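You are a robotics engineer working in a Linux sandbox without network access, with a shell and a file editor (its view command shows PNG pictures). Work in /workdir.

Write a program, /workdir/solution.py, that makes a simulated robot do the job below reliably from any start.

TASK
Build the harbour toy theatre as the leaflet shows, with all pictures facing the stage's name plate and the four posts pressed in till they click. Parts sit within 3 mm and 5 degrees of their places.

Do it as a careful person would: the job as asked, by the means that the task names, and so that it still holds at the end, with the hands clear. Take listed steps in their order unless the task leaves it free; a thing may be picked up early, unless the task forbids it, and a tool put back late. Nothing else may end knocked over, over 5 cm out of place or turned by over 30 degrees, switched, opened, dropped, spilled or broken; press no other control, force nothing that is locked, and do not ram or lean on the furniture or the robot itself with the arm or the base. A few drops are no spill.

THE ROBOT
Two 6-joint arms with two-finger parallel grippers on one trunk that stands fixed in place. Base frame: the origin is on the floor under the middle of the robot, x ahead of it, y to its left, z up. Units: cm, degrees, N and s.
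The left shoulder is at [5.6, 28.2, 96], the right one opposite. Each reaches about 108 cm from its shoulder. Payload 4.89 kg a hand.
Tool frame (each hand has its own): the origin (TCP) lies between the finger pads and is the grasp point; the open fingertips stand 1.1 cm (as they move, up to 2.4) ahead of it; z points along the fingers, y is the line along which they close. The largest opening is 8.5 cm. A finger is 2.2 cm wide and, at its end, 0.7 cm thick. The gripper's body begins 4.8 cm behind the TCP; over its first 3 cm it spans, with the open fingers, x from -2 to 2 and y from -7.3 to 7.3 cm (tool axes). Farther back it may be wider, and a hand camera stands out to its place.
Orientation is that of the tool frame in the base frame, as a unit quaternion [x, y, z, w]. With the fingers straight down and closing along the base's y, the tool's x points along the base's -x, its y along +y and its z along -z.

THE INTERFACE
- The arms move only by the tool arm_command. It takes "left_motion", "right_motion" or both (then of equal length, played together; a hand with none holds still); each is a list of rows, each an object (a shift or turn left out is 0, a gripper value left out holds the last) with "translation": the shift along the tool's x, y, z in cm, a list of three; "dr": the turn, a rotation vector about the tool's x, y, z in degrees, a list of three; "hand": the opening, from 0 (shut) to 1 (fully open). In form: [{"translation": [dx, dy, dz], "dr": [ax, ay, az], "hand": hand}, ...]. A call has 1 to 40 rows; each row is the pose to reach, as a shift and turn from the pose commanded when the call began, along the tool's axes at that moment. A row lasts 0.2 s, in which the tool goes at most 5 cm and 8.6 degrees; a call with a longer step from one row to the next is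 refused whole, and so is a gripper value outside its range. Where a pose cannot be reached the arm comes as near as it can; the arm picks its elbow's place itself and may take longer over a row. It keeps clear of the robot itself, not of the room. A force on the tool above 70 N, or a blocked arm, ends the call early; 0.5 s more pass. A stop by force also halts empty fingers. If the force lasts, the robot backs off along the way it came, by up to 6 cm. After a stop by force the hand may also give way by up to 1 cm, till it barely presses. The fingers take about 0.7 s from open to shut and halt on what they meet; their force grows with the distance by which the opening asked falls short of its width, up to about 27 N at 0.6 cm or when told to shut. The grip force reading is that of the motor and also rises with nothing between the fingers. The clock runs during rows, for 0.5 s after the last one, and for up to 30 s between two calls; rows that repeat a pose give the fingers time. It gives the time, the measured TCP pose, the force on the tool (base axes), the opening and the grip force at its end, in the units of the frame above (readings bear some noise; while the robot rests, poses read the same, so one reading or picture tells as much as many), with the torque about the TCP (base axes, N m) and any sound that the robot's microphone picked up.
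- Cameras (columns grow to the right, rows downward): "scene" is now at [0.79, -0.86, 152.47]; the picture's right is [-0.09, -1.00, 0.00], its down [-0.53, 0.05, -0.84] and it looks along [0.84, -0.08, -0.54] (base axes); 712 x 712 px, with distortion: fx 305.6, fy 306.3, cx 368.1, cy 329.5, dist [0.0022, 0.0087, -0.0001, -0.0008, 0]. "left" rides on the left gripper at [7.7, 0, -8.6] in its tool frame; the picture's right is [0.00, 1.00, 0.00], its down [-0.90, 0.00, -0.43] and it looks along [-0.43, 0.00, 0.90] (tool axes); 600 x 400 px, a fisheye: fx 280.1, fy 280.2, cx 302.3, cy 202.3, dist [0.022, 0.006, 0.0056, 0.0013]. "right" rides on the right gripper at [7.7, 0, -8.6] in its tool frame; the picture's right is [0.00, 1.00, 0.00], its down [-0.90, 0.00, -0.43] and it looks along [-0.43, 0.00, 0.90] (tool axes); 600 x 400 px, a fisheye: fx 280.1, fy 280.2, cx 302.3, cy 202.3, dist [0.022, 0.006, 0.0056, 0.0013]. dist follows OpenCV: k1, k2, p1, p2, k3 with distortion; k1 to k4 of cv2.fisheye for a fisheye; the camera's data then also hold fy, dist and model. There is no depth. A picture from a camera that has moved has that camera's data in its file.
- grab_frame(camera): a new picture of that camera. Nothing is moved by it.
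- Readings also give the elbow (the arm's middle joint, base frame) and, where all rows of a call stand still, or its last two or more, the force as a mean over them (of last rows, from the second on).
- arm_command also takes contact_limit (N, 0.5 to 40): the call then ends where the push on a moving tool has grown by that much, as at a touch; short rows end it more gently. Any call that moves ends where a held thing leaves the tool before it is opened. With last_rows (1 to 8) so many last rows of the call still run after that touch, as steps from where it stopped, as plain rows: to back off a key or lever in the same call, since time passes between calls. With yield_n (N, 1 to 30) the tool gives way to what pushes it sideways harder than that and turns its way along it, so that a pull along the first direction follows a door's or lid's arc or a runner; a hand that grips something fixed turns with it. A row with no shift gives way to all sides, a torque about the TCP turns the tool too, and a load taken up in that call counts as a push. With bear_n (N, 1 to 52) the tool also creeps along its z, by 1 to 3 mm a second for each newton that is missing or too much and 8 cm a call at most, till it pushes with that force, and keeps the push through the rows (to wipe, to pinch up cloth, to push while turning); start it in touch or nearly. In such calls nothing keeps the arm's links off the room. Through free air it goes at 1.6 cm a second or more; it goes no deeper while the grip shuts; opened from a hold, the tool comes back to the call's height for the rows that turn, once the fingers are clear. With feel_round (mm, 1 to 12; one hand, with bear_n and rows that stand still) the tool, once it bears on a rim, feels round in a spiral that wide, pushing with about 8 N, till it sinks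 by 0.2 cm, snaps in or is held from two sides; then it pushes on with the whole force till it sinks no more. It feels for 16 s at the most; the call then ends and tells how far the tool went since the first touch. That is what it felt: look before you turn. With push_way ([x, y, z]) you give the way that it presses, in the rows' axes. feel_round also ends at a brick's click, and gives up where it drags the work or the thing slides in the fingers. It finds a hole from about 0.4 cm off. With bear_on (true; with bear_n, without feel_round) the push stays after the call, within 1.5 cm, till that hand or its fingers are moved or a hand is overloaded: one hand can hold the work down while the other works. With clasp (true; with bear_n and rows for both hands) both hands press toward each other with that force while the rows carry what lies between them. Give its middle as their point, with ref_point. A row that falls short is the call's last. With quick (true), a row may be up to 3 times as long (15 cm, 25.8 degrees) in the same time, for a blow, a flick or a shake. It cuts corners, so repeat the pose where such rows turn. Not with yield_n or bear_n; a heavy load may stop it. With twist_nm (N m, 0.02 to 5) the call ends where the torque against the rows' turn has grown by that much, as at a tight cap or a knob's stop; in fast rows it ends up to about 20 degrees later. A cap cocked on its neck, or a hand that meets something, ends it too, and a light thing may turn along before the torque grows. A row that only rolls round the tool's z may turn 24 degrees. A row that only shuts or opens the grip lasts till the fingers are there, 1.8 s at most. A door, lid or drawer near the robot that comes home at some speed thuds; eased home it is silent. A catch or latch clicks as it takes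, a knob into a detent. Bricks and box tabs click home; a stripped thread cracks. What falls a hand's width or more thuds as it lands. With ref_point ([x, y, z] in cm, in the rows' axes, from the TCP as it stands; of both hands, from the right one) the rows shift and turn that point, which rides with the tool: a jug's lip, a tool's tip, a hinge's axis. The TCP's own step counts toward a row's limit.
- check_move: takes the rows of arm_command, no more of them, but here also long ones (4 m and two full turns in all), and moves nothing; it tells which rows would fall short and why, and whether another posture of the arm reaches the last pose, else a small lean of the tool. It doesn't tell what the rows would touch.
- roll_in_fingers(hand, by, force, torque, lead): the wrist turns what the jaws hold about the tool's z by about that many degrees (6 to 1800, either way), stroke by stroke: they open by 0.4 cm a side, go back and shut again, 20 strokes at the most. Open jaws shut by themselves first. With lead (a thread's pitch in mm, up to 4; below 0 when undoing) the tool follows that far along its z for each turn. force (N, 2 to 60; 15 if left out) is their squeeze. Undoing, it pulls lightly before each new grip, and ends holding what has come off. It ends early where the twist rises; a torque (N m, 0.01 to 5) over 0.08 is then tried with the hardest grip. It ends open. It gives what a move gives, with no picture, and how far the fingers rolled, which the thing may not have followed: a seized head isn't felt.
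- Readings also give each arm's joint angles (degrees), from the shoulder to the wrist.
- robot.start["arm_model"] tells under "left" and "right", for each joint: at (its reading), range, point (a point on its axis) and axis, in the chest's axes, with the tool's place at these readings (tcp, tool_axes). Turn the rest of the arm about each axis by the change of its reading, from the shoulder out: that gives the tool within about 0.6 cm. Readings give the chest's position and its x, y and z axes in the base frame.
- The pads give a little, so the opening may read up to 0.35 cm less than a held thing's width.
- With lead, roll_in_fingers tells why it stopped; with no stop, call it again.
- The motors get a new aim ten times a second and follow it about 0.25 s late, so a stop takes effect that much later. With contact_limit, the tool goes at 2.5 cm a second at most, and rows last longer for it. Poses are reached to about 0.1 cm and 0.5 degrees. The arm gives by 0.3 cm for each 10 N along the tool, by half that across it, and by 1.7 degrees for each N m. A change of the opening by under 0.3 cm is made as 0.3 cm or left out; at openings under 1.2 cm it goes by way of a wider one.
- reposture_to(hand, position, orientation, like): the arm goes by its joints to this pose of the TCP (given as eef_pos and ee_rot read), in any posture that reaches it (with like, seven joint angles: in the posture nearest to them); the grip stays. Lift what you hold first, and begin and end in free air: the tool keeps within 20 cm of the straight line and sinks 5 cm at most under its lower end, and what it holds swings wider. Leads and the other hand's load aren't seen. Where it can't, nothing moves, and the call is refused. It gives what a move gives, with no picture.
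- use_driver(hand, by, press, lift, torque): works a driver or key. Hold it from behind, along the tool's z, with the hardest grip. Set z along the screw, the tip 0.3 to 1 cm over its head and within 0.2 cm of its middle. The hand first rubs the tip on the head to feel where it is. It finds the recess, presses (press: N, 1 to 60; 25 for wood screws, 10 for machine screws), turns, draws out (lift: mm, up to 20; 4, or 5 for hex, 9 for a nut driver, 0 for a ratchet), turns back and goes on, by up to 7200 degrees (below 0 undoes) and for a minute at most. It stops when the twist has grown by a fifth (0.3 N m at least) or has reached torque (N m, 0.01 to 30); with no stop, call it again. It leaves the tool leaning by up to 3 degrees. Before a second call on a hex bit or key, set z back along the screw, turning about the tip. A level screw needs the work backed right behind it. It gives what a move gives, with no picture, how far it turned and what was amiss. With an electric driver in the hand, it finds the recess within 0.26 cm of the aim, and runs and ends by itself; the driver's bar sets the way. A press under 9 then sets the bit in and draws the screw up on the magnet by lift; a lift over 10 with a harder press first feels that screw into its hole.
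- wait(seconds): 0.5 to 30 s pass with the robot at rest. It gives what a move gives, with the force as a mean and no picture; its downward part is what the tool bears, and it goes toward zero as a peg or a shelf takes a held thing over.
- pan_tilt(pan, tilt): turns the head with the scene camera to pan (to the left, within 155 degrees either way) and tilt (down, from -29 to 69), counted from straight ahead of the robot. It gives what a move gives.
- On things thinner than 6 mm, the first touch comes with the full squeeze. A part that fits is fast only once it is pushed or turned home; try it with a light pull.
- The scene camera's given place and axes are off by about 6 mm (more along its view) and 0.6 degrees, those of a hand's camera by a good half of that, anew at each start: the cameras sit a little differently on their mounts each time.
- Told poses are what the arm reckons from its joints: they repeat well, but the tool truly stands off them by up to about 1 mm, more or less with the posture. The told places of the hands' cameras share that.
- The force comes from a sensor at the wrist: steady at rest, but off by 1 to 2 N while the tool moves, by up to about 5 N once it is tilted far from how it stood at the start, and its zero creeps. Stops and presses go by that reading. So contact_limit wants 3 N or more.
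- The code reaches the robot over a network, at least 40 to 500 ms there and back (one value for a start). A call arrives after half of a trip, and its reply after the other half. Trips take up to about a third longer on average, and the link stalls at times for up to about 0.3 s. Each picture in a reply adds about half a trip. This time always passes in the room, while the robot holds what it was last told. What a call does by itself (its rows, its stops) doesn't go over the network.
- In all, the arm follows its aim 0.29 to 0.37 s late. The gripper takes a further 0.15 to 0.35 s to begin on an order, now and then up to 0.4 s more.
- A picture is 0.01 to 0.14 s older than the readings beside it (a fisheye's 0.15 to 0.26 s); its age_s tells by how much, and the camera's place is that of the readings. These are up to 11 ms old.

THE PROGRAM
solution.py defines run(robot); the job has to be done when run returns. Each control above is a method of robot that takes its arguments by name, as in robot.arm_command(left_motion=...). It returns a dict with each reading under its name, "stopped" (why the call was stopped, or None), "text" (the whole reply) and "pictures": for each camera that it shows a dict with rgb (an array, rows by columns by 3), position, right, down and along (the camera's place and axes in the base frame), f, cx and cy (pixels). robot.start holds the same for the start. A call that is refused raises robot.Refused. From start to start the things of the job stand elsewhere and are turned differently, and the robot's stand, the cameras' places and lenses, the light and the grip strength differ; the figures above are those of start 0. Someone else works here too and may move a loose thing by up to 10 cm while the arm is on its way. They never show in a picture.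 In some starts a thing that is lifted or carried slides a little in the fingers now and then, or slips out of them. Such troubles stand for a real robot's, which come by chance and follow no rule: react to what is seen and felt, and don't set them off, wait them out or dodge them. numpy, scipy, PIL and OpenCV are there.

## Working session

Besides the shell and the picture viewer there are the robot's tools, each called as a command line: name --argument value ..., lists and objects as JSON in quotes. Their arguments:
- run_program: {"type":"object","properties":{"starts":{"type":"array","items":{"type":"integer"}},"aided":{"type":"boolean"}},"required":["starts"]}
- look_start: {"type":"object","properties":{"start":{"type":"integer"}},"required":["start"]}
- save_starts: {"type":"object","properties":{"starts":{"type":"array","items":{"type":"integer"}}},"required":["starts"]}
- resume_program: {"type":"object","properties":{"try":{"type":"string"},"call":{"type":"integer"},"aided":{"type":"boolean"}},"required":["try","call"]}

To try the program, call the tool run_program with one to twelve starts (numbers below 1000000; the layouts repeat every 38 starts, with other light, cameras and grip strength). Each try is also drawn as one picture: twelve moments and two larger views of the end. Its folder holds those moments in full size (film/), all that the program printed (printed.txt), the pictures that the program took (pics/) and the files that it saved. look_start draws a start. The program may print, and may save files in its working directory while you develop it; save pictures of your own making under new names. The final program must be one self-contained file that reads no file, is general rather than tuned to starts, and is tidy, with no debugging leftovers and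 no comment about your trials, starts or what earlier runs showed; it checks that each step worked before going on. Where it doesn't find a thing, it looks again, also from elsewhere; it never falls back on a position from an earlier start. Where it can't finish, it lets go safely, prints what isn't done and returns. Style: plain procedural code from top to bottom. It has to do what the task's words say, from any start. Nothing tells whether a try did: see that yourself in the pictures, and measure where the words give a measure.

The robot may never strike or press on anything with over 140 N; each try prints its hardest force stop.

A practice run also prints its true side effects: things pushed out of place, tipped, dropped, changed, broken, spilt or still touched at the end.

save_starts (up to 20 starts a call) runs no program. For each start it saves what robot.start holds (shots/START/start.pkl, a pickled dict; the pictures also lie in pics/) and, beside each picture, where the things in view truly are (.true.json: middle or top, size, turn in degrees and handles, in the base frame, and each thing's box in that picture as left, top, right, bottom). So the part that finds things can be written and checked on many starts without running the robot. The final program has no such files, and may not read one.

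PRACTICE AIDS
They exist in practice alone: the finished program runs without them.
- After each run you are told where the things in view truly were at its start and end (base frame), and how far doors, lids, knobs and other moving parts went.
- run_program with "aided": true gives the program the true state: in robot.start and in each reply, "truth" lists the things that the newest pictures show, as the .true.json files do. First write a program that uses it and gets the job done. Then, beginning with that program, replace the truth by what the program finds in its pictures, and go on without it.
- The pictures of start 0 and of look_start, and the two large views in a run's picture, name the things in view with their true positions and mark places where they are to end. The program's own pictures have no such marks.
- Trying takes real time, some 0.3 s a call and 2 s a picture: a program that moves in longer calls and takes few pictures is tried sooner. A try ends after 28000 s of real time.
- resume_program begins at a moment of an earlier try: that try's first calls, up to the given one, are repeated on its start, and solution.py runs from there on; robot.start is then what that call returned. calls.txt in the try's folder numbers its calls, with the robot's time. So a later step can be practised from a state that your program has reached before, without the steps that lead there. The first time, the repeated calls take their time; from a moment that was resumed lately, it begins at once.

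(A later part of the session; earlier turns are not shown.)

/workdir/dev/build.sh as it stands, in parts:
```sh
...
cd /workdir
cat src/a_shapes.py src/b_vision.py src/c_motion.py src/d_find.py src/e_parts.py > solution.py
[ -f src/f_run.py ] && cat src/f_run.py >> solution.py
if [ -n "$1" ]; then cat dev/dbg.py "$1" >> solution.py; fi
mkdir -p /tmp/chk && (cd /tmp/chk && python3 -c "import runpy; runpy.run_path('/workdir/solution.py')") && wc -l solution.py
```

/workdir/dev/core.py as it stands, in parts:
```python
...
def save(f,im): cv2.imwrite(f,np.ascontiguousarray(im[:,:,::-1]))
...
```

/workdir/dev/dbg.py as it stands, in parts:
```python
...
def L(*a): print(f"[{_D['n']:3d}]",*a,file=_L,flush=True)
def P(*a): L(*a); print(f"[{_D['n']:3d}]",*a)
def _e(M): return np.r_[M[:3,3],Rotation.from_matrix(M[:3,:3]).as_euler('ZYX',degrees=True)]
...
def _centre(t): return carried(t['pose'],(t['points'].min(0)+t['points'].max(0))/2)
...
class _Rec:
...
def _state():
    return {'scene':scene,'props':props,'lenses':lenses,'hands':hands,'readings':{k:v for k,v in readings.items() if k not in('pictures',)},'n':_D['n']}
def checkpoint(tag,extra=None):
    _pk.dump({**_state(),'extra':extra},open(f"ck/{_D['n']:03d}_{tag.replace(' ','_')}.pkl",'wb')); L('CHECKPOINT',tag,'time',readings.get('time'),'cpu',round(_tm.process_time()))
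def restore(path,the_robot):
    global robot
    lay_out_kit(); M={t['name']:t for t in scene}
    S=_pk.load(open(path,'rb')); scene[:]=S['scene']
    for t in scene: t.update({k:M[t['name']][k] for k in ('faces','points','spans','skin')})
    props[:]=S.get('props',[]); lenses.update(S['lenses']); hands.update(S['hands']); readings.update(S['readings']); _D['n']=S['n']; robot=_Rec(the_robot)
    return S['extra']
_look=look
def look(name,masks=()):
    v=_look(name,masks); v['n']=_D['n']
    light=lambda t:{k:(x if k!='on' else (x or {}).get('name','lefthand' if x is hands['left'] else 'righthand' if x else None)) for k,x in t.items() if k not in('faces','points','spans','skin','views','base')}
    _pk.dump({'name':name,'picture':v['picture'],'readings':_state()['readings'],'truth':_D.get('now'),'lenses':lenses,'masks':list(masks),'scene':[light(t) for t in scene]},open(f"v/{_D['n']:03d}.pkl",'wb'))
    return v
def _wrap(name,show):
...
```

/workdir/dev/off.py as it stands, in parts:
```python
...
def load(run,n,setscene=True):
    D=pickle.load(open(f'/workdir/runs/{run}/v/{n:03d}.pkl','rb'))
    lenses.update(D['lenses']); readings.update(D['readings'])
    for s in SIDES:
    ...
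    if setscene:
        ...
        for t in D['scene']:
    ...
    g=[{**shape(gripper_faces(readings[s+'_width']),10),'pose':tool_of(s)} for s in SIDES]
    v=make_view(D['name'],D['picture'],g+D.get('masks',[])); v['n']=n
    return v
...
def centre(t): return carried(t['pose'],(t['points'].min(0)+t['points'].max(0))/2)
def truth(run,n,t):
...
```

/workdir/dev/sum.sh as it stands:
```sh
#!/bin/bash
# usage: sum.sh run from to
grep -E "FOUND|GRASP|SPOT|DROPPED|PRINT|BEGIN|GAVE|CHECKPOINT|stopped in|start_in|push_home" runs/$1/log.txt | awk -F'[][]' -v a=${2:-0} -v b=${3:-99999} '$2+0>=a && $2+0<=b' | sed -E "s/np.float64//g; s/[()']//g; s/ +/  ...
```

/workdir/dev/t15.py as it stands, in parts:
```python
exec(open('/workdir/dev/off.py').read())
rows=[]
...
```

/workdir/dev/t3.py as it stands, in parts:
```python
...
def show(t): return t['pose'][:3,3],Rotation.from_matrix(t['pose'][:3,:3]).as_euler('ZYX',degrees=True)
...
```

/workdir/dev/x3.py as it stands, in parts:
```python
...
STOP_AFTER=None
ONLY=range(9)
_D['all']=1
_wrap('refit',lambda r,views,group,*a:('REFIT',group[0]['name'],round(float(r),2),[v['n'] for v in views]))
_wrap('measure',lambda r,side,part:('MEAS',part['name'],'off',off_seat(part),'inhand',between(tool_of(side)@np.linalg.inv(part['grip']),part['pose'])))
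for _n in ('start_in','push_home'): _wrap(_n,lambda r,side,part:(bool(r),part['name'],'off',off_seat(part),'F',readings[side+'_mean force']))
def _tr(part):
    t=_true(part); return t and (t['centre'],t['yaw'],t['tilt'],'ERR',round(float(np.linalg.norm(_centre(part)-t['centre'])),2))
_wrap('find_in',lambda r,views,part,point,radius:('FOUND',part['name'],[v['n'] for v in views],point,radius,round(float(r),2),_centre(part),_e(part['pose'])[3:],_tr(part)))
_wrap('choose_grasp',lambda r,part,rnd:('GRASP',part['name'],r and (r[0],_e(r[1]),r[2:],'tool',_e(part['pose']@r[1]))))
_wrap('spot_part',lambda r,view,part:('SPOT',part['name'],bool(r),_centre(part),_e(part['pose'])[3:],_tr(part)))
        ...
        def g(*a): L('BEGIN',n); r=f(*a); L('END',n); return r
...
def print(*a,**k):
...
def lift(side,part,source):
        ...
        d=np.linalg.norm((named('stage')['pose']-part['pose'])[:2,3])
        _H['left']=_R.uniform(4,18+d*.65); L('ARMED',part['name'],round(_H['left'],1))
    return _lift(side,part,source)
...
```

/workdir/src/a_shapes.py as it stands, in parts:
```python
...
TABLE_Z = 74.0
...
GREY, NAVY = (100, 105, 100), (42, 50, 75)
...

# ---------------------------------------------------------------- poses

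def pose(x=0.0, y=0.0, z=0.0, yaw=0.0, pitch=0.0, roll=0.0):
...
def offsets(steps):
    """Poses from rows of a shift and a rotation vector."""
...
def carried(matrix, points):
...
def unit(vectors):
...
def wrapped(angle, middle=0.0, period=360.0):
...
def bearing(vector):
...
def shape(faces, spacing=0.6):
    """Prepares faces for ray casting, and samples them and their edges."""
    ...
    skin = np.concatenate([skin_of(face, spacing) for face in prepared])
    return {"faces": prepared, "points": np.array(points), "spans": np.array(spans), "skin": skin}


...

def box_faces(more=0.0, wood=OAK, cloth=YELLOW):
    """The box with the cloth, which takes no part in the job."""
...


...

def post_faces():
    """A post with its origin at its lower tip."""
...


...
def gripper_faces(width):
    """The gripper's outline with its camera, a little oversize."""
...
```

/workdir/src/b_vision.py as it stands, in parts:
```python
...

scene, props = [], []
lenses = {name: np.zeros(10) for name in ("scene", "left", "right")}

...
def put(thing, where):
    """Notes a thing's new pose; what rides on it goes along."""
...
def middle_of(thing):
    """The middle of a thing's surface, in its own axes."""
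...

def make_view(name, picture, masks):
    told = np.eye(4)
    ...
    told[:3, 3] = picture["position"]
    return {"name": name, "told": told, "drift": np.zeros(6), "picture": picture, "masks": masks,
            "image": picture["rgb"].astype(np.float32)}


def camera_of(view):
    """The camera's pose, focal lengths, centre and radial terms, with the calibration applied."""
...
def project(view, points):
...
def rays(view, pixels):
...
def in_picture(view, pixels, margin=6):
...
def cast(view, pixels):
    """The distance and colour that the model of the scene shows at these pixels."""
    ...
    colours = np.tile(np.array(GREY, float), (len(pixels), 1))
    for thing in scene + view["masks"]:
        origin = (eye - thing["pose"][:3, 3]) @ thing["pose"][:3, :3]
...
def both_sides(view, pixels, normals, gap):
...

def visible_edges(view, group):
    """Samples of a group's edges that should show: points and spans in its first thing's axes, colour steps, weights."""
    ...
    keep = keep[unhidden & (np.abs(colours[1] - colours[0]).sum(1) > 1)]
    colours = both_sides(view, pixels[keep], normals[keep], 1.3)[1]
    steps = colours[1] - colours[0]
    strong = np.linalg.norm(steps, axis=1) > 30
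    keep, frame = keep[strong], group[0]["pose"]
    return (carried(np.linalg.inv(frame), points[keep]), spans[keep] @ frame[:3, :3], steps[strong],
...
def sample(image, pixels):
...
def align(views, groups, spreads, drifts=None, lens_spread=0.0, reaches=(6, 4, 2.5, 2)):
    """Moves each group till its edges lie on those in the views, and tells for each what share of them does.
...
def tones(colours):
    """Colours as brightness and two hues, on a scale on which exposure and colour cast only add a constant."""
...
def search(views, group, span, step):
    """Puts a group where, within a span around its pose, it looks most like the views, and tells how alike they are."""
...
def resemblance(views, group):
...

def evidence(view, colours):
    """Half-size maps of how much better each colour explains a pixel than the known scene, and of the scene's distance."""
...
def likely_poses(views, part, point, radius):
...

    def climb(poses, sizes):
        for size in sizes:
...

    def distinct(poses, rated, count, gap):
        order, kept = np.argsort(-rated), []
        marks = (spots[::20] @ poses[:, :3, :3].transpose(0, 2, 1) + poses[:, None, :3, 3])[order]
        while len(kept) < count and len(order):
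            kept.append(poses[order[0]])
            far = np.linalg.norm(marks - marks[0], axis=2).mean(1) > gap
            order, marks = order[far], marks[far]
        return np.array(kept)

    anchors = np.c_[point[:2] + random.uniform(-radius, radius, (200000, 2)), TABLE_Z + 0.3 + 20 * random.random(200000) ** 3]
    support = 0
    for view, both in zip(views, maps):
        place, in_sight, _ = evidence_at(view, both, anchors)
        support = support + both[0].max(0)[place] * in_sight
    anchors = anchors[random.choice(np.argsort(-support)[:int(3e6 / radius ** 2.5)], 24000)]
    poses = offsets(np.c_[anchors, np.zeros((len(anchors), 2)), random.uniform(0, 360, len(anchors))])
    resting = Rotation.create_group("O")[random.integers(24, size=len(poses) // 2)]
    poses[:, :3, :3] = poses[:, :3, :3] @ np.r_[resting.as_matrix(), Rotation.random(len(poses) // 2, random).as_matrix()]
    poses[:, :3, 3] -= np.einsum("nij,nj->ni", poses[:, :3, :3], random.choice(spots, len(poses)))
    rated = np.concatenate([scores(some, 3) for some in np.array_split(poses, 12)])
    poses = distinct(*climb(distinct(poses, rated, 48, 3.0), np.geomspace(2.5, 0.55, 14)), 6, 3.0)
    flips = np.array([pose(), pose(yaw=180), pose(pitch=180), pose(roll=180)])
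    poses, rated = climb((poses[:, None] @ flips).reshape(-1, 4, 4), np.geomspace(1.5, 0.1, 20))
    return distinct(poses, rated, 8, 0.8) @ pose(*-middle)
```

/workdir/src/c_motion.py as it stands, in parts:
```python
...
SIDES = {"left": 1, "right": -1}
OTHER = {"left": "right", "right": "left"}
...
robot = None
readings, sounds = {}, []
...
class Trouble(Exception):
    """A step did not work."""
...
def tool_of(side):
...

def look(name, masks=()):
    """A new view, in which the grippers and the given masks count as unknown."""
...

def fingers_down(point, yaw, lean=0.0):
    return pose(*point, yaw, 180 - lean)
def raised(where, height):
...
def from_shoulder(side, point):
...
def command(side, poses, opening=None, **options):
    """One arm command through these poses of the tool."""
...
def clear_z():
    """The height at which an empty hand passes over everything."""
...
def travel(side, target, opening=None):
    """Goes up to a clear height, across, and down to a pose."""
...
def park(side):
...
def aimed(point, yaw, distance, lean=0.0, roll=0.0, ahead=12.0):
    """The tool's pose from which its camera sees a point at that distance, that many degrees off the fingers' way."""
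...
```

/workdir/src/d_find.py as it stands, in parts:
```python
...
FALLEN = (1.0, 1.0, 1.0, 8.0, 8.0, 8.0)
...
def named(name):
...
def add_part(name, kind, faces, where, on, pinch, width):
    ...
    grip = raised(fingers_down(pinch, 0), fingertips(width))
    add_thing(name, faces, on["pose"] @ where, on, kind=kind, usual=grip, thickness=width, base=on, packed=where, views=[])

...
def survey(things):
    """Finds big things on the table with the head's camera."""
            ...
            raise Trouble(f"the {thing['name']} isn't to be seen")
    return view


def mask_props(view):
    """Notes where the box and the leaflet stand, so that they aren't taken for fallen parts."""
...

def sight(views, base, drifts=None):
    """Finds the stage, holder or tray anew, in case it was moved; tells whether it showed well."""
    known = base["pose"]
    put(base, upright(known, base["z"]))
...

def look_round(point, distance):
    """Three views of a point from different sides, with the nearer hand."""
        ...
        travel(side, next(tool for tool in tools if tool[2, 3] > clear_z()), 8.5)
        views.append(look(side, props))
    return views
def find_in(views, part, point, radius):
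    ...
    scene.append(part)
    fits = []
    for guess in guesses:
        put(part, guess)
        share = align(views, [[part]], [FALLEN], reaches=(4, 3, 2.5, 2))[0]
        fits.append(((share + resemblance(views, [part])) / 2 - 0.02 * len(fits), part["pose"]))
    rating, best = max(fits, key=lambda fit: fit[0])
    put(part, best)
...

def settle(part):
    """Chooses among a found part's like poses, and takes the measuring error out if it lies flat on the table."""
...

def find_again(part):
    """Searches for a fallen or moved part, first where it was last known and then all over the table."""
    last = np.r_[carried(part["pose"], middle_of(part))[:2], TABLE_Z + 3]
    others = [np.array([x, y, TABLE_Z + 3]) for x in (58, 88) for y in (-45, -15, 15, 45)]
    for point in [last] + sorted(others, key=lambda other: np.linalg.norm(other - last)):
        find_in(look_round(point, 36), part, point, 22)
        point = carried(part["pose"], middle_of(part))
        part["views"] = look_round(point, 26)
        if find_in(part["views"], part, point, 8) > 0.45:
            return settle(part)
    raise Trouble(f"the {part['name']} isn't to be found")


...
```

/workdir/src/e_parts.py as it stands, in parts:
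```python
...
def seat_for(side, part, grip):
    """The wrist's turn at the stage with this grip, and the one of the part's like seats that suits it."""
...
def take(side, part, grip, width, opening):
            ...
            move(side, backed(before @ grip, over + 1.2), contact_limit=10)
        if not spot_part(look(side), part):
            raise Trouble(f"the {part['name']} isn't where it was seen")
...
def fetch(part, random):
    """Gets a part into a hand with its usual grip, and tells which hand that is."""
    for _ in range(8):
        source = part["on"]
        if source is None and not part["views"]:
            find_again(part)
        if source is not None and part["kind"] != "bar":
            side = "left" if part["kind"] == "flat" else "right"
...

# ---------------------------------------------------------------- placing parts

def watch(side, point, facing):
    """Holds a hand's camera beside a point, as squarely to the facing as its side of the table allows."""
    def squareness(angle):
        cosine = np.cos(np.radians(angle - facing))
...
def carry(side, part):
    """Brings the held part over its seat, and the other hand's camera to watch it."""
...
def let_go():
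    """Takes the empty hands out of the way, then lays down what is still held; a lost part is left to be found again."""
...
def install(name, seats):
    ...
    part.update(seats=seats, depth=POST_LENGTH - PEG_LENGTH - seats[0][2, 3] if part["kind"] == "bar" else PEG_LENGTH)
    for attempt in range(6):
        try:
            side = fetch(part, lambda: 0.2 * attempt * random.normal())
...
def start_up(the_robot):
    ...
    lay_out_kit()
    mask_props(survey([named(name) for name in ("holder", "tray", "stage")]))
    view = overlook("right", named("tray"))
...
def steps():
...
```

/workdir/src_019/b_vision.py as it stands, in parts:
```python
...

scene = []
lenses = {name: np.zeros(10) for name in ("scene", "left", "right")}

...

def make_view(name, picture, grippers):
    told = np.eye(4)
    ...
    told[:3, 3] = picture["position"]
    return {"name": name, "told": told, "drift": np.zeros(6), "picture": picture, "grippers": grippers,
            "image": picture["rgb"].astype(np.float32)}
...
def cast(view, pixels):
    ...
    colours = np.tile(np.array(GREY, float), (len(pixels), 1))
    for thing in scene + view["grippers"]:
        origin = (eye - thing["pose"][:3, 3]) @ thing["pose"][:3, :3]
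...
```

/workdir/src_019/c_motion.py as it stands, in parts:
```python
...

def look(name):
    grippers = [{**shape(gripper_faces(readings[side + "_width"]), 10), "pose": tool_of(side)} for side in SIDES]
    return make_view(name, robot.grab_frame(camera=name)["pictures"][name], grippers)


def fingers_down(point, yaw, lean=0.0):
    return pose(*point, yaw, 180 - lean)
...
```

View /workdir/dev/o.png

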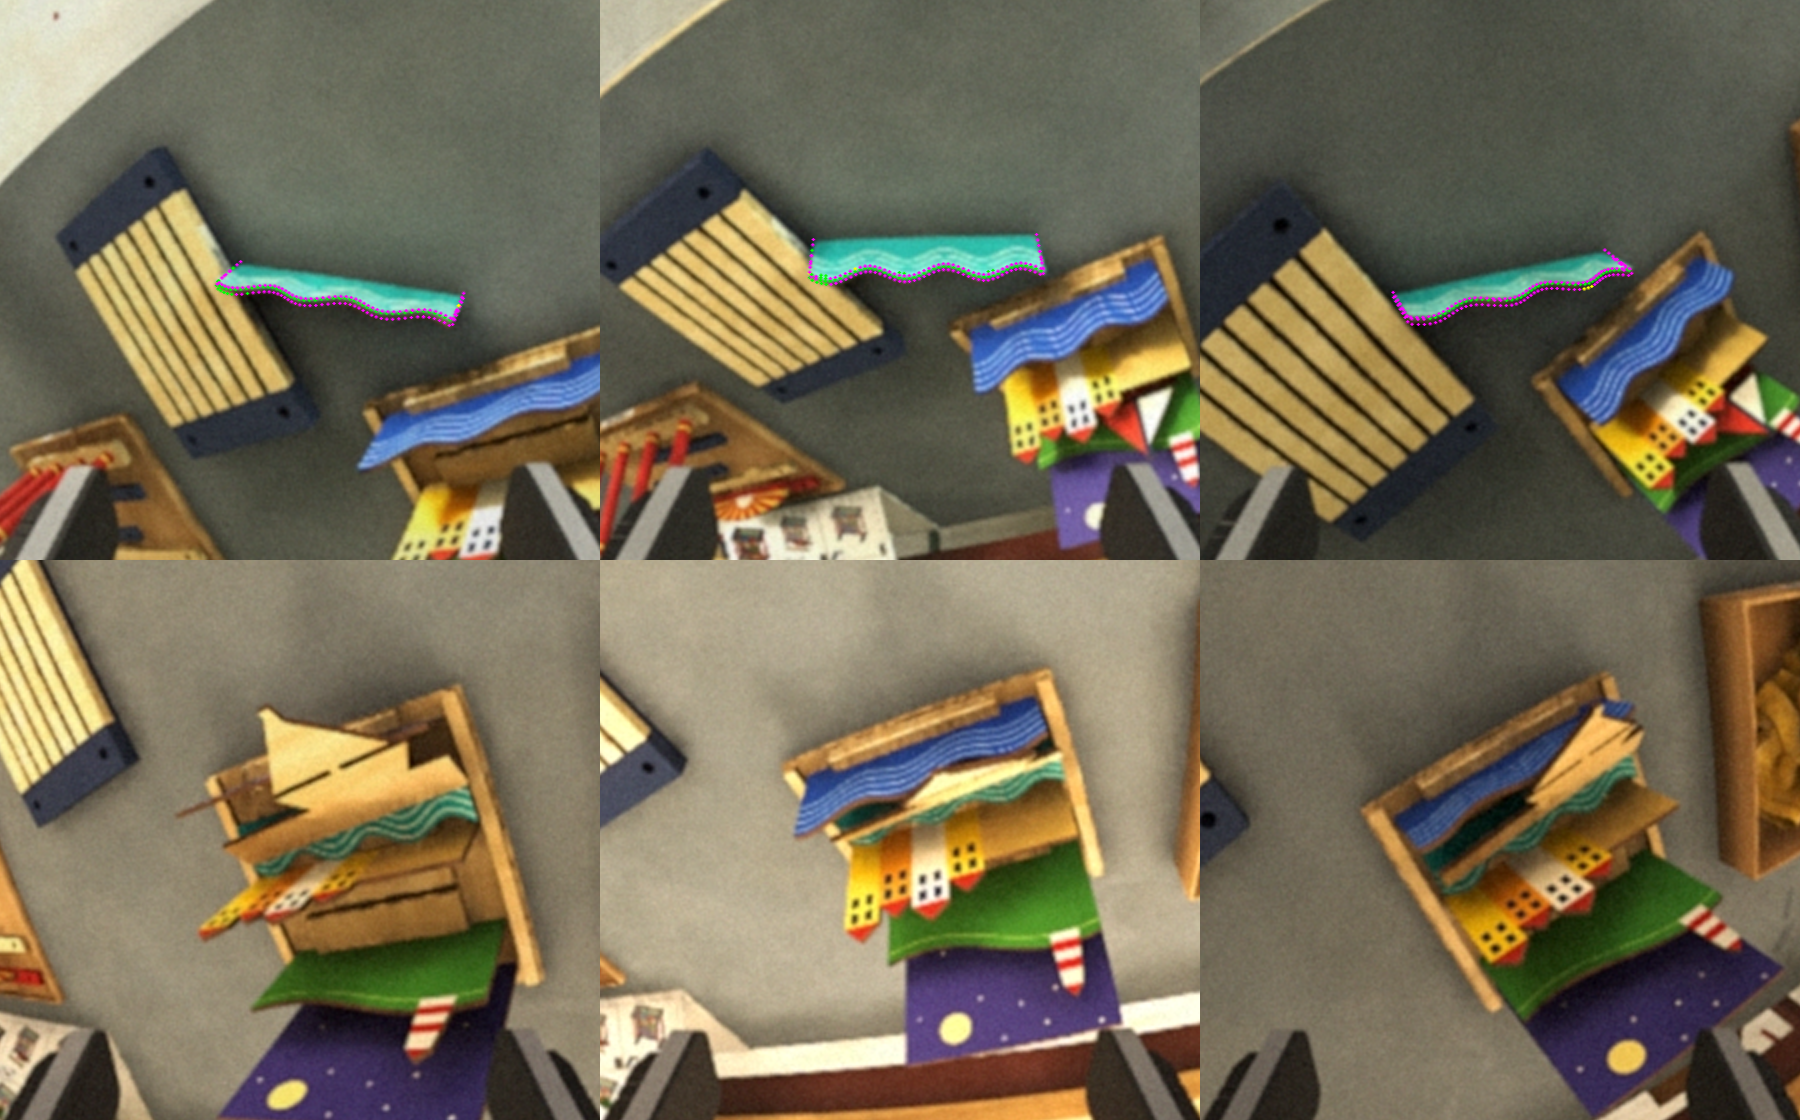

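```bash
cd /workdir && cp -r src src_021 && python3 - <<'EOF'
def sub(f,a,b,n=1):
    s=open(f).read(); assert s.count(a)>=1,(f,a); open(f,'w').write(s.replace(a,b) if n==0 else s.replace(a,b,n))
def cut(f,a,b,new):
    s=open(f).read(); i=s.index(a); j=s.index(b,i) if b else len(s); open(f,'w').write(s[:i]+new+s[j:])
A,B,C,D,Ep='src/a_shapes.py','src/b_vision.py','src/c_motion.py','src/d_find.py','src/e_parts.py'
cut(A,'def box_faces(','def post_faces(','')
sub(B,'scene, props = [], []\n','scene = []\n')
sub(B,'def make_view(name, picture, masks):','def make_view(name, picture, grippers):')
sub(B,'"masks": masks,','"grippers": grippers,')
sub(B,'view["masks"]','view["grippers"]')
cut(C,'def look(name, masks','def fingers_down','''def look(name):
    grippers = [{**shape(gripper_faces(readings[side + "_width"]), 10), "pose": tool_of(side)} for side in SIDES]
    return make_view(name, robot.grab_frame(camera=name)["pictures"][name], grippers)


''')
cut(D,'    return view\n\n\ndef mask_props','\n\ndef sight','')
sub(Ep,'''    mask_props(survey([named(name) for name in ("holder", "tray", "stage")]))''','''    survey([named(name) for name in ("holder", "tray", "stage")])''')
sub(D,'look(side, props)','look(side)')
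sub(B,'''    colours = both_sides(view, pixels[keep], normals[keep], 1.3)[1]
''','''    colours = both_sides(view, pixels[keep], normals[keep], 1.3)[1]
    if view.get("relit") and len(keep):
        colours = relit(colours, sample(view["image"], pixels[keep] + np.multiply.outer((-2, 2), normals[keep])))
''')
sub(B,'''def visible_edges(''','''def relit(colours, seen):
    """The model's colours, each made as bright as the picture is where it should show."""
    lit = colours.copy()
    for colour in np.unique(colours[np.isfinite(colours[..., 0])], axis=0):
        same = (colours == colour).all(2)
        lit[same] *= np.median(seen[same].sum(1)) / colour.sum()
    return lit


def visible_edges(''')
cut(B,'def evidence(view','    def climb(','''def changes(before, after, part):
    """Half-size maps of how likely each of a part's colours has come to a pixel, and of the known scene's distance."""
    images = [cv2.GaussianBlur(view["image"], (0, 0), 1.0) for view in (before, after)]
    pixels = np.indices(np.array(images[1].shape[:2]) // 2)[::-1].transpose(1, 2, 0) * 2 + 0.5
    flat = pixels.reshape(-1, 2)
    (eye, directions), (distance, colours) = rays(after, flat), cast(after, flat)
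    vacated = cast({**after, "grippers": after["grippers"] + [{**part, "pose": before["part"]}]}, flat)[0] < distance
    vacated = cv2.dilate(vacated.reshape(pixels.shape[:2]).astype(np.uint8), np.ones((3, 3), np.uint8))
    points = (eye + distance[:, None] * directions).reshape(*pixels.shape[:2], 3)
    table = ((colours == GREY).all(1).reshape(vacated.shape) & (np.abs(points[..., :2] - (75, 0)) < (25, 50)).all(2))
    old, new = sample(images[0], project(before, points)), sample(images[1], pixels)
    old, new = (tones(image * GREY / np.median(image[table], axis=0)) for image in (old, new))
    around = np.ones((3, 3), np.uint8)
    change = (new - np.clip(new, (old + cv2.erode(old, around)) / 2, (old + cv2.dilate(old, around)) / 2)) / (0.06, 0.03, 0.03)
    change[..., 0] = np.maximum(change[..., 0], -change[..., 0] / 4)
    changed = np.where(vacated, 0.6, 1 - np.exp(-(change ** 2).sum(2) / 2))
    maps = []
    for colour in part["colours"]:
        misfits = [(((new - tones(colour * gain)) / (0.2, 0.1, 0.1)) ** 2).sum(2) for gain in np.geomspace(0.3, 3, 9)]
        maps.append(2 * changed - 1.6 + 0.6 * np.exp(-np.min(misfits, axis=0) / 4))
    usable = in_picture(after, flat) & np.isfinite(colours[:, 0])
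    return {"view": after, "maps": np.array(maps), "distance": (distance * usable).reshape(changed.shape)}


def change_at(change, points):
    """Where points fall in the maps of a change, whether they are in sight, and the way to the camera."""
    column, row = (project(change["view"], points) / 2 + 0.25).astype(int).T
    place = row.T.clip(0, change["distance"].shape[0] - 1), column.T.clip(0, change["distance"].shape[1] - 1)
    way = camera_of(change["view"])[0][:3, 3] - points
    away = np.linalg.norm(way, axis=-1)
    return place, away < change["distance"][place] + 0.5, way / away[..., None]


def overlap(pair, part, poses, every=1):
    """How well the part covers what has changed, for each of many poses."""
    areas = np.linalg.norm(part["skin"][:, 3:6], axis=1)
    skin = part["skin"][np.searchsorted(np.cumsum(areas), (np.arange(0, 300, every) + 0.5) * areas.sum() / 300)]
    tint = (skin[:, None, 6:] == part["colours"]).all(2).argmax(1)
    turns = poses[:, :3, :3].transpose(0, 2, 1)
    points, normals = skin[:, :3] @ turns + poses[:, None, :3, 3], unit(skin[:, 3:6]) @ turns
    total = -0.5 * (TABLE_Z - 0.2 - points[..., 2].min(1)).clip(0)
    for change in pair:
        place, in_sight, way = change_at(change, points)
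        total = total + (change["maps"][(tint, *place)] * in_sight * (normals * way).sum(2).clip(0)).mean(1)
    return total


def likely_poses(pair, part):
    """Poses in which a part best covers what has changed, the best first."""
    random, middle = np.random.default_rng(0), pose(*-middle_of(part))
    spots = carried(middle, part["skin"][:, :3])

    def scores(poses, every):
        return overlap(pair, part, poses @ middle, every)

''')
cut(B,'    def distinct(',None,'''    def distinct(poses, rated, count, gap):
        order, kept = np.argsort(-rated), []
        marks = (spots[::len(spots) // 12] @ poses[:, :3, :3].transpose(0, 2, 1) + poses[:, None, :3, 3])[order]
        while len(kept) < count and len(order):
            kept.append(poses[order[0]])
            far = np.linalg.norm(marks - marks[0], axis=2).mean(1) > gap
            order, marks = order[far], marks[far]
        return np.array(kept)

    anchors = np.c_[random.uniform((44, -55), (105, 45), (600000, 2)), TABLE_Z + 0.3 + 22 * random.random(600000) ** 3]
    support = 0
    for change in pair:
        place, in_sight, _ = change_at(change, anchors)
        support = support + cv2.GaussianBlur(change["maps"].max(0), (0, 0), 0.8)[place] * in_sight
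    anchors = anchors[random.choice(np.argsort(-support)[:600], 24000)]
    poses = offsets(np.c_[anchors, np.zeros((len(anchors), 2)), random.uniform(0, 360, len(anchors))])
    resting = Rotation.create_group("O")[random.integers(24, size=len(poses) // 2)]
    poses[:, :3, :3] = poses[:, :3, :3] @ np.r_[resting.as_matrix(), Rotation.random(len(poses) // 2, random).as_matrix()]
    poses[:, :3, 3] -= np.einsum("nij,nj->ni", poses[:, :3, :3], random.choice(spots, len(poses)))
    rated = np.concatenate([scores(some, 3) for some in np.array_split(poses, 12)])
    poses = distinct(*climb(distinct(poses, rated, 48, 3.0), np.geomspace(2.5, 0.55, 14)), 6, 3.0)
    flips = np.array([pose(), pose(yaw=180), pose(pitch=180), pose(roll=180)])
    poses, rated = climb((poses[:, None] @ flips).reshape(-1, 4, 4), np.geomspace(1.5, 0.1, 20))
    return distinct(poses, rated, 8, 0.8) @ middle
''')
sub(A,'"skin": skin}','"skin": skin,\n            "colours": np.unique(skin[:, 6:], axis=0)}')
cut(D,'def look_round(','def settle(','''def look_over(part):
    """Views of the whole way from a part's holder or tray to the stage, from a hand above it and from the head."""
    side = "left" if part["kind"] == "flat" else "right"
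    if "lookout" not in part:
        point = (part["base"]["pose"][:3, 3] + named("stage")["pose"][:3, 3]) / 2
        part["lookout"] = aimed(point, bearing(from_shoulder(side, point)), 42, 8)
    park(OTHER[side])
    travel(side, part["lookout"], 8.5)
    return [{**look(name), "part": part["pose"]} for name in (side, "scene")]


def look_round(point):
    """Three close views of a point from different sides, with the nearer hand."""
    side = "left" if point[1] > 0 else "right"
    park(OTHER[side])
    views = []
    for lean, roll in ((5, -25), (28, 0), (5, 25)):
        tools = (aimed(point, bearing(from_shoulder(side, point)), away, lean, roll, 5) for away in range(28, 70))
        travel(side, next(tool for tool in tools if tool[2, 3] > clear_z()), 8.5)
        views.append({**look(side), "relit": True})
    return views


def guess_poses(part, after):
    """What has changed since before the part was taken, and the poses that could explain it."""
    scene[:] = [thing for thing in scene if thing is not part]
    pair = [changes(*views, part) for views in zip(part["before"], after)]
    scene.append(part)
    return pair, likely_poses(pair, part)


def best_fit(part, pair, guesses):
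    """Fits the part to its close views from each guess, keeps the best fit and rates it."""
    fits, most = [], max(overlap(pair, part, guesses[:1])[0], 0.05)
    for guess in [part["before"][0]["part"], *guesses]:
        put(part, guess)
        share = align(part["views"], [[part]], [FALLEN], reaches=(6, 4, 3, 2.5, 2, 2))[0]
        cover = overlap(pair, part, part["pose"][None])[0] / most
        fits.append(((share + resemblance(part["views"], [part]) + cover) / 3, part["pose"]))
    rating, best = max(fits, key=lambda fit: fit[0])
    put(part, best)
    return rating


''')
cut(D,'def find_again(','# -------','''def find_again(part):
    """Finds a fallen or moved part by what has changed on the table, and then looks at it closely."""
    pair, guesses = guess_poses(part, look_over(part))
    for guess in (guesses[0], part["pose"], part["before"][0]["part"]):
        put(part, guess)
        part["views"] = look_round(carried(guess, middle_of(part)))
        if best_fit(part, pair, guesses) > 0.4:
            return settle(part)
    raise Trouble(f"the {part['name']} isn't to be found")


''')
sub(D,'base=on, packed=where, views=[]','base=on, views=[]')
sub(Ep,'''    for attempt in range(6):
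        try:''','''    part["before"] = look_over(part)
    for attempt in range(ATTEMPTS):
        try:''')
sub(Ep,'# ---------------------------------------------------------------- placing parts\n','# ---------------------------------------------------------------- placing parts\n\nATTEMPTS = 6\n\n')
sub('dev/dbg.py','''def look(name,masks=()):
    v=_look(name,masks)''','''def look(name):
    v=_look(name)''')
sub('dev/dbg.py',"'masks':list(masks),","")
sub('dev/dbg.py',"'props':props,","")
sub('dev/dbg.py',"props[:]=S.get('props',[]); ","")
sub('dev/dbg.py',"'views','base')}","'views','base','before','colours')}")
sub('dev/dbg.py',"('faces','points','spans','skin')})","('faces','points','spans','skin','colours')})")
sub('dev/dbg.py',"_pk.dump({**_state(),'extra':extra}","[t.pop('before',0) for t in scene]; [t.update(views=[]) for t in scene if 'views' in t]; _pk.dump({**_state(),'extra':extra}")
sub('dev/off.py',"g+D.get('masks',[])","g")
X='dev/x3.py'
cut(X,"_wrap('find_in'","_wrap('choose_grasp'",'''_wrap('guess_poses',lambda r,part,after:('GUESS',part['name'],[v['n'] for v in part['before']+after],overlap(r[0],part,r[1])[:4],_centre({**part,'pose':r[1][0]}),_e(r[1][0])[3:],_tr({**part,'pose':r[1][0]})))
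_wrap('best_fit',lambda r,part,pair,guesses:('FOUND',part['name'],[v['n'] for v in part['views']],round(float(r),2),_centre(part),_e(part['pose'])[3:],_tr(part)))
''')
sub(X,"_D['all']=1","_D['all']=1\nATTEMPTS=2\nimport warnings; warnings.simplefilter('ignore')")
sub('dev/sum.sh','"FOUND|','"GUESS|FOUND|')
sub('dev/sum.sh','(find_in|','(best_fit|guess_poses|')
EOF
cat > dev/x4.py <<'EOF'
# finder data: drop parts, look, leave them lying
def run(r):
    global _R
    try:
        start_up(_Rec(r)); _R=np.random.default_rng(int(abs(named('tray')['pose'][1,3])*1e4))
        plan=[s for s in steps() if s[0] is install]
        pick=[*sorted(_R.choice(4,2,False)),6+_R.integers(4),10+_R.integers(2),12+_R.integers(2)]
        for i in pick:
            _,name,seats=plan[i]; part=named(name)
            part.update(seats=seats,depth=1.2); part['before']=look_over(part)
            try:
                side=fetch(part,lambda:0); part['seat']=seat_for(side,part,part['grip'])[1]; carry(side,part)
                command(side,[raised(tool_of(side),60*np.sign(0))]*3,8.5); raise Trouble('late')
            except Trouble as e: L('PRINT',e); let_go()
            try: find_again(part)
            except Trouble as e: L('PRINT',e)
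            if (_tr(part) or [9])[-1]>1: scene[:]=[t for t in scene if t is not part]
        P('DONE')
    except Exception as e: L(_tb.format_exc()); P(repr(e)[:200])
EOF
cat dev/x3.py dev/x4.py > dev/_x.py; dev/build.sh dev/_x.py
```

```text
1768 solution.py
```

run_program --starts '[23]' --aided true

```text
start 23: the program ran to its end; ended at 487 s after 208 calls; force stops 0; side effects: none; picture: runs/022_start23/film.png
truly, at the start (base frame, cm): toy theatre stage middle [87.0, -2.4, 75.0], turned -9.0 degrees; low wave flat middle [80.8, 24.5, 76.8], turned -112.0 degrees; sailing boat flat middle [87.2, 21.8, 80.5], turned -112.0 degrees; high wave flat middle [77.5, 25.8, 78.0], turned -112.0 degrees; harbour houses flat middle [84.0, 23.2, 79.9], turned -112.0 degrees; lighthouse hill flat middle [90.5, 20.5, 81.7], turned -112.0 degrees; night sky flat middle [93.7, 19.2, 82.4], turned -112.0 degrees; blue side rail middle [81.9, -31.5, 74.8], turned -91.0 degrees; blue side rail middle [86.9, -35.5, 74.8], turned -89.0 degrees; plain back beam middle [91.9, -33.5, 74.8], turned -90.0 degrees; sunburst front beam middle [96.9, -33.5, 76.6], turned -90.0 degrees; red theatre post middle [76.5, -24.5, 83.7], turned -90.0 degrees; red theatre post middle [76.5, -30.5, 83.7], turned -90.0 degrees; red theatre post middle [76.5, -36.5, 83.7], turned -90.0 degrees; red theatre post middle [76.5, -42.5, 83.7], turned -90.0 degrees; scenery holder middle [85.6, 22.5, 74.9], turned -112.0 degrees
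truly, at the end (base frame, cm): toy theatre stage middle [64.8, -3.2, 75.0], turned -9.0 degrees; low wave flat middle [80.9, 24.7, 76.8], turned -112.0 degrees; sailing boat flat middle [87.2, 21.8, 80.5], turned -112.0 degrees; high wave flat middle [77.7, 25.8, 78.0], turned -112.0 degrees; harbour houses flat middle [72.9, 21.8, 79.0], turned -86.0 degrees; lighthouse hill flat middle [90.5, 20.5, 81.7], turned -112.0 degrees; night sky flat middle [93.7, 19.2, 82.4], turned -112.0 degrees; blue side rail middle [64.9, -36.7, 76.6], turned -121.0 degrees; blue side rail middle [86.9, -35.5, 74.8], turned -89.0 degrees; plain back beam middle [92.0, -33.5, 74.8], turned -90.0 degrees; sunburst front beam middle [96.9, -33.5, 76.6], turned -90.0 degrees; red theatre post middle [76.5, -24.5, 83.7], turned -90.0 degrees; red theatre post middle [77.8, -29.2, 83.6], turned -89.0 degrees; red theatre post middle [66.2, -33.7, 75.5], turned 85.0 degrees; red theatre post middle [76.5, -42.5, 83.7], turned -90.0 degrees; toy theatre leaflet middle [113.5, -33.0, 87.3], turned -90.0 degrees
[208] DONE
```

```bash
cd /workdir; dev/sum.sh 022_start23 60 | grep -v "SPOT\|BEGIN\|GRASP\|stopped in\|PRINT"; tail -12 runs/022_start23/log.txt | cut -c1-200 | grep -v align
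```

```text
[ 82] DROPPED low wave [82.35 28.29 90.21]
[ 90] GUESS,low wave,[70,71,89,90],[0.,0.,0.,0.],[98.23,19.82,84.71],[-130.75,-12.21,-131.55],[80.9,24.7,76.8],-112.0,0,ERR,19.66
[ 96] FOUND,low wave,[92,94,96],0.15,[97.93,20.05,84.32],[-124.52,-17.04,-143.99],[80.9,24.7,76.8],-112.0,0,ERR,19.19
[102] FOUND,low wave,[98,100,102],0.11,[98.61,20.22,85.14],[ 44.97,10.68,-58.68],[80.9,24.7,76.8],-112.0,0,ERR,20.08
[108] FOUND,low wave,[104,106,108],0.13,[98.62,20.22,85.14],[ 44.97,10.68,-58.68],[80.9,24.7,76.8],-112.0,0,ERR,20.08
[124] DROPPED harbour houses [69.44 10.62 93.3 ]
[131] GUESS,harbour houses,[110,111,130,131],[0.58,0.57,0.55,0.52],[73.92,21.79,78.15],[-89.27,0.38,-37.62],[72.9,21.8,79.0],-86.0,24,ERR,1.33
[137] FOUND,harbour houses,[133,135,137],0.88,[72.94,21.73,79.02],[-85.74,-0.16,-24.39],[72.9,21.8,79.0],-86.0,24,ERR,0.08
[150] DROPPED post 3 [ 76.56 -36.57 110.56]
[155] GUESS,post 3,[140,141,154,155],[0.3 ,0.3 ,0.3 ,0.29],[ 67.73,-36.92,75.32],[ 0.74,87.75,0.81],[66.4,-36.8,75.5],-88.0,96,ERR,1.35
[161] FOUND,post 3,[157,159,161],0.92,[ 66.48,-36.88,75.47],[ 130.28,-80.93,-127.15],[66.4,-36.8,75.5],-88.0,96,ERR,0.12
[174] DROPPED rail 1 [ 61.65 -30.55 103.4 ]
[179] GUESS,rail 1,[163,164,178,179],[0.45,0.45,0.45,0.45],[ 64.63,-37.06,76.71],[ 54.14,-8.32,149.01],[64.9,-36.7,76.6],-121.0,88,ERR,0.46
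[185] FOUND,rail 1,[181,183,185],0.5,[ 64.99,-36.64,76.12],[-124.68,5.11,40.38],[64.9,-36.7,76.6],-121.0,88,ERR,0.5
[197] DROPPED plain beam [ 91.99 -33.56 98.78]
[202] GUESS,plain beam,[187,188,201,202],[0.04,0.04,0.04,0.04],[ 92.52,-33.31,74.8 ],[ 90.53,-0.51,-14.05],[92.0,-33.5,74.8],-90.0,0,ERR,0.56
[208] FOUND,plain beam,[204,206,208],0.75,[ 92.18,-33.53,74.75],[-89.58,-0.09,2.78],[92.0,-33.5,74.8],-90.0,0,ERR,0.19
[207] arm_command r {} [96.16, -43.36, 97.08] F [-0.25, 1.27, -0.72] w 8.51    t 487.1
[208] best_fit ('FOUND', 'plain beam', [204, 206, 208], 0.75, ([ 92.18, -33.53,  74.75]), ([-89.58,  -0.09,   2.78]), ([92.0, -33.5, 74.8], -90.0, 0, 'ERR', 0.19))
[208] DONE
```

```bash
cd /workdir && cat >> dev/off.py <<'EOF'
import re,warnings; warnings.simplefilter('ignore')
def cases(run):
    out=[]; g=None
    for l in open(f'/workdir/runs/{run}/log.txt'):
        m=re.search(r"'(GUESS|FOUND)', '(.*?)', \[(.*?)\]",l)
        if m and m[1]=='GUESS': g=[run,m[2],eval(m[3])]
        elif m and g: out.append(g+[eval(m[3])]); g=None
    return out
def setup(case):
    run,name,ns,cl=case
    bef=[load(run,n) for n in ns[:2]]; P=named(name)['pose']
    close=[{**load(run,n),'relit':True} for n in cl]; aft=[load(run,n) for n in ns[2:]]
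    D=pickle.load(open(f'/workdir/runs/{run}/v/{ns[2]:03d}.pkl','rb')); names=[t['name'] for t in D['scene']]
    scene[:]=[t for t in scene if t['name'] in names]
    part=named(name); part.update(before=[{**v,'part':P} for v in bef],views=close,on=None)
    return part,aft
def mapim(ch):
    e=cv2.resize((ch['maps'].max(0)*(ch['distance']>0)).astype(np.float32),None,fx=2,fy=2,interpolation=0)
    return np.dstack([(e*250).clip(0,255),np.zeros_like(e),(-e*100).clip(0,255)]).astype(np.uint8)
EOF
cat > dev/t16.py <<'EOF'
exec(open('/workdir/dev/off.py').read())
rows=[]
for c in [cases(sys.argv[1])[int(i)] for i in sys.argv[2:]]:
    part,aft=setup(c); t=time.time(); pair,g=guess_poses(part,aft); print(c,time.time()-t)
    crop=lambda im:cv2.resize(im[250:450,200:500],(450,300))
    small=lambda im:cv2.resize(im,(450,300),interpolation=cv2.INTER_AREA)
    rows.append(np.hstack([small(aft[0]['picture']['rgb']),small(mapim(pair[0])),crop(aft[1]['picture']['rgb']),crop(mapim(pair[1]))]))
save('/workdir/dev/o.png',np.vstack(rows))
EOF
python3 dev/t16.py 022_start23 0 1 3 4
```

```text
['022_start23', 'low wave', (70, 71, 89, 90), (92, 94, 96)] 3.476226329803467
['022_start23', 'harbour houses', (110, 111, 130, 131), (133, 135, 137)] 3.538677215576172
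['022_start23', 'rail 1', (163, 164, 178, 179), (181, 183, 185)] 3.3804104328155518
['022_start23', 'plain beam', (187, 188, 201, 202), (204, 206, 208)] 3.3917384147644043
```

View /workdir/dev/o.png

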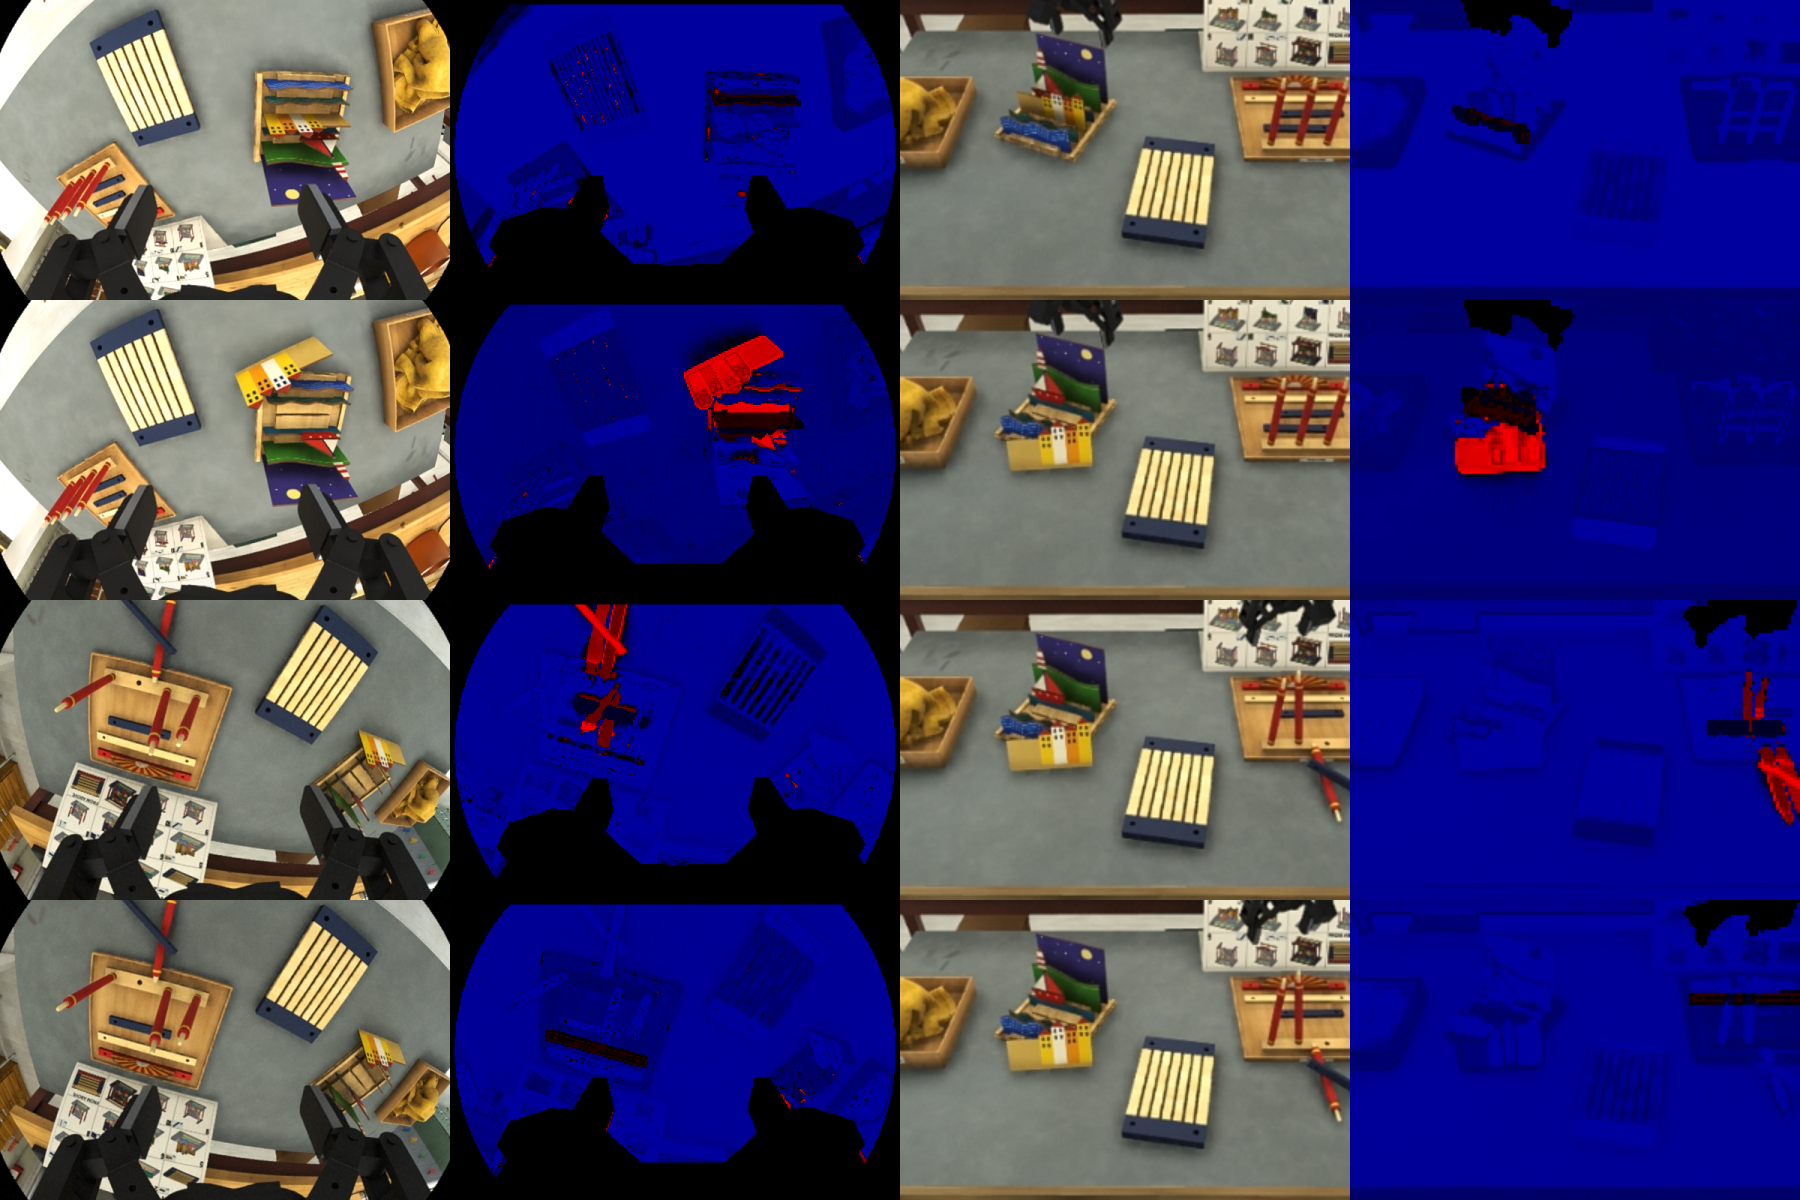

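```bash
cd /workdir && cat > dev/ed.py <<'EOF'
def sub(f,a,b,n=1):
    s=open(f).read(); assert s.count(a)>=1,(f,a); open(f,'w').write(s.replace(a,b) if n==0 else s.replace(a,b,n))
def cut(f,a,b,new):
    s=open(f).read(); i=s.index(a); j=s.index(b,i) if b else len(s); open(f,'w').write(s[:i]+new+s[j:])
A,B,C,D,Ep,F='src/a_shapes.py','src/b_vision.py','src/c_motion.py','src/d_find.py','src/e_parts.py','src/f_run.py'
EOF
python3 - <<'EOF'
exec(open('dev/ed.py').read())
sub(B,'''    vacated = cv2.dilate(vacated.reshape(pixels.shape[:2]).astype(np.uint8), np.ones((3, 3), np.uint8))
''','''    vacated, around = vacated.reshape(pixels.shape[:2]), np.ones((3, 3), np.uint8)
''')
sub(B,'''    around = np.ones((3, 3), np.uint8)
    change =''','''    change =''')
sub(B,'''    changed = np.where(vacated, 0.6, 1 - np.exp(-(change ** 2).sum(2) / 2))
''','''    changed = 1 - np.exp(-(change ** 2).sum(2) / 2)
    changed = np.select([vacated, cv2.dilate(np.uint8(vacated), around) > 0], [0.85 - 0.35 * changed, 0.3 + 0.3 * changed], changed)
''')
sub(D,'42, 8)','42, ahead=20)')
cut(D,'    fits, most = [], max(overlap','    rating, best','''    fits = []
    for guess in [part["before"][0]["part"], *guesses]:
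        put(part, guess)
        share = align(part["views"], [[part]], [FALLEN], reaches=(6, 4, 3, 2.5, 2, 2))[0]
        fits.append(((share + resemblance(part["views"], [part])) / 2 + overlap(pair, part, part["pose"][None])[0], part["pose"]))
''')
cut(D,'def find_again(','# -------','''def find_again(part):
    """Finds a fallen or moved part by what has changed on the table, and then looks at it closely."""
    last, origin = part["pose"], part["before"][0]["part"]
    pair, guesses = guess_poses(part, look_over(part))
    for guess in (guesses[0], last, origin):
        put(part, guess)
        part["views"] = look_round(carried(guess, middle_of(part)))
        if best_fit(part, pair, guesses) > 0.55:
            settle(part)
            if np.abs(carried(origin, part["points"]) - carried(part["pose"], part["points"])).max() < 0.7:
                part["on"] = part["base"]
            return
    raise Trouble(f"the {part['name']} isn't to be found")


''')
sub(Ep,'''        source = part["on"]
        if source is None and not part["views"]:
            find_again(part)
''','''        if part["on"] is None and not part["views"]:
            find_again(part)
        source = part["on"]
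''')
EOF
cat > dev/t17.py <<'EOF'
exec(open('/workdir/dev/off.py').read())
for run in sys.argv[1:]:
  for c in cases(run):
    part,aft=setup(c); t=time.time(); pair,g=guess_poses(part,aft); r=best_fit(part,pair,g); settle(part); T=truth(run,c[3][-1],part)
    print(run[-2:],c[2][2],c[1][:9].ljust(9),overlap(pair,part,g[:1]),'r',round(float(r),2),overlap(pair,part,part['pose'][None]),'err',T and (centre(part)-T['centre']),'yaw',T and round(float(wrapped(bearing(part['pose'][:,0])-T['yaw'],0,180)),1),'tilt',round(float(np.degrees(np.arccos(part['pose'][2,2].clip(-1,1))))),T and T['tilt'],round(time.time()-t))
EOF
python3 dev/t17.py 022_start23; sed -i "s/^ONLY=range(9)/ONLY=None/; s/^DROPS=.*/DROPS={'low wave':1,'post 1':1,'post 3':1,'rail 1':1,'sunburst beam':1,'plain beam':1}/; s/18+d\*.65/14+d*.6/" dev/x3.py; dev/build.sh dev/x3.py
```

```text
23 89 low wave  [0.04] r 0.04 [0.04] err [-0.62 -0.68 -0.54] yaw -1.3 tilt 174 0 4
23 130 harbour h [0.58] r 1.4 [0.54] err [ 0.04 -0.07  0.02] yaw 0.3 tilt 24 24 6
23 154 post 3    [0.3] r 1.18 [0.28] err [ 0.08 -0.06 -0.03] yaw -88.5 tilt 95 96 5
23 178 rail 1    [0.45] r 1.03 [0.39] err [ 0.1  -0.04 -0.07] yaw -0.1 tilt 89 88 5
23 201 plain bea [0.26] r 1.11 [0.25] err [ 0.23 -0.03 -0.11] yaw 0.4 tilt 9 0 4
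1752 solution.py
```

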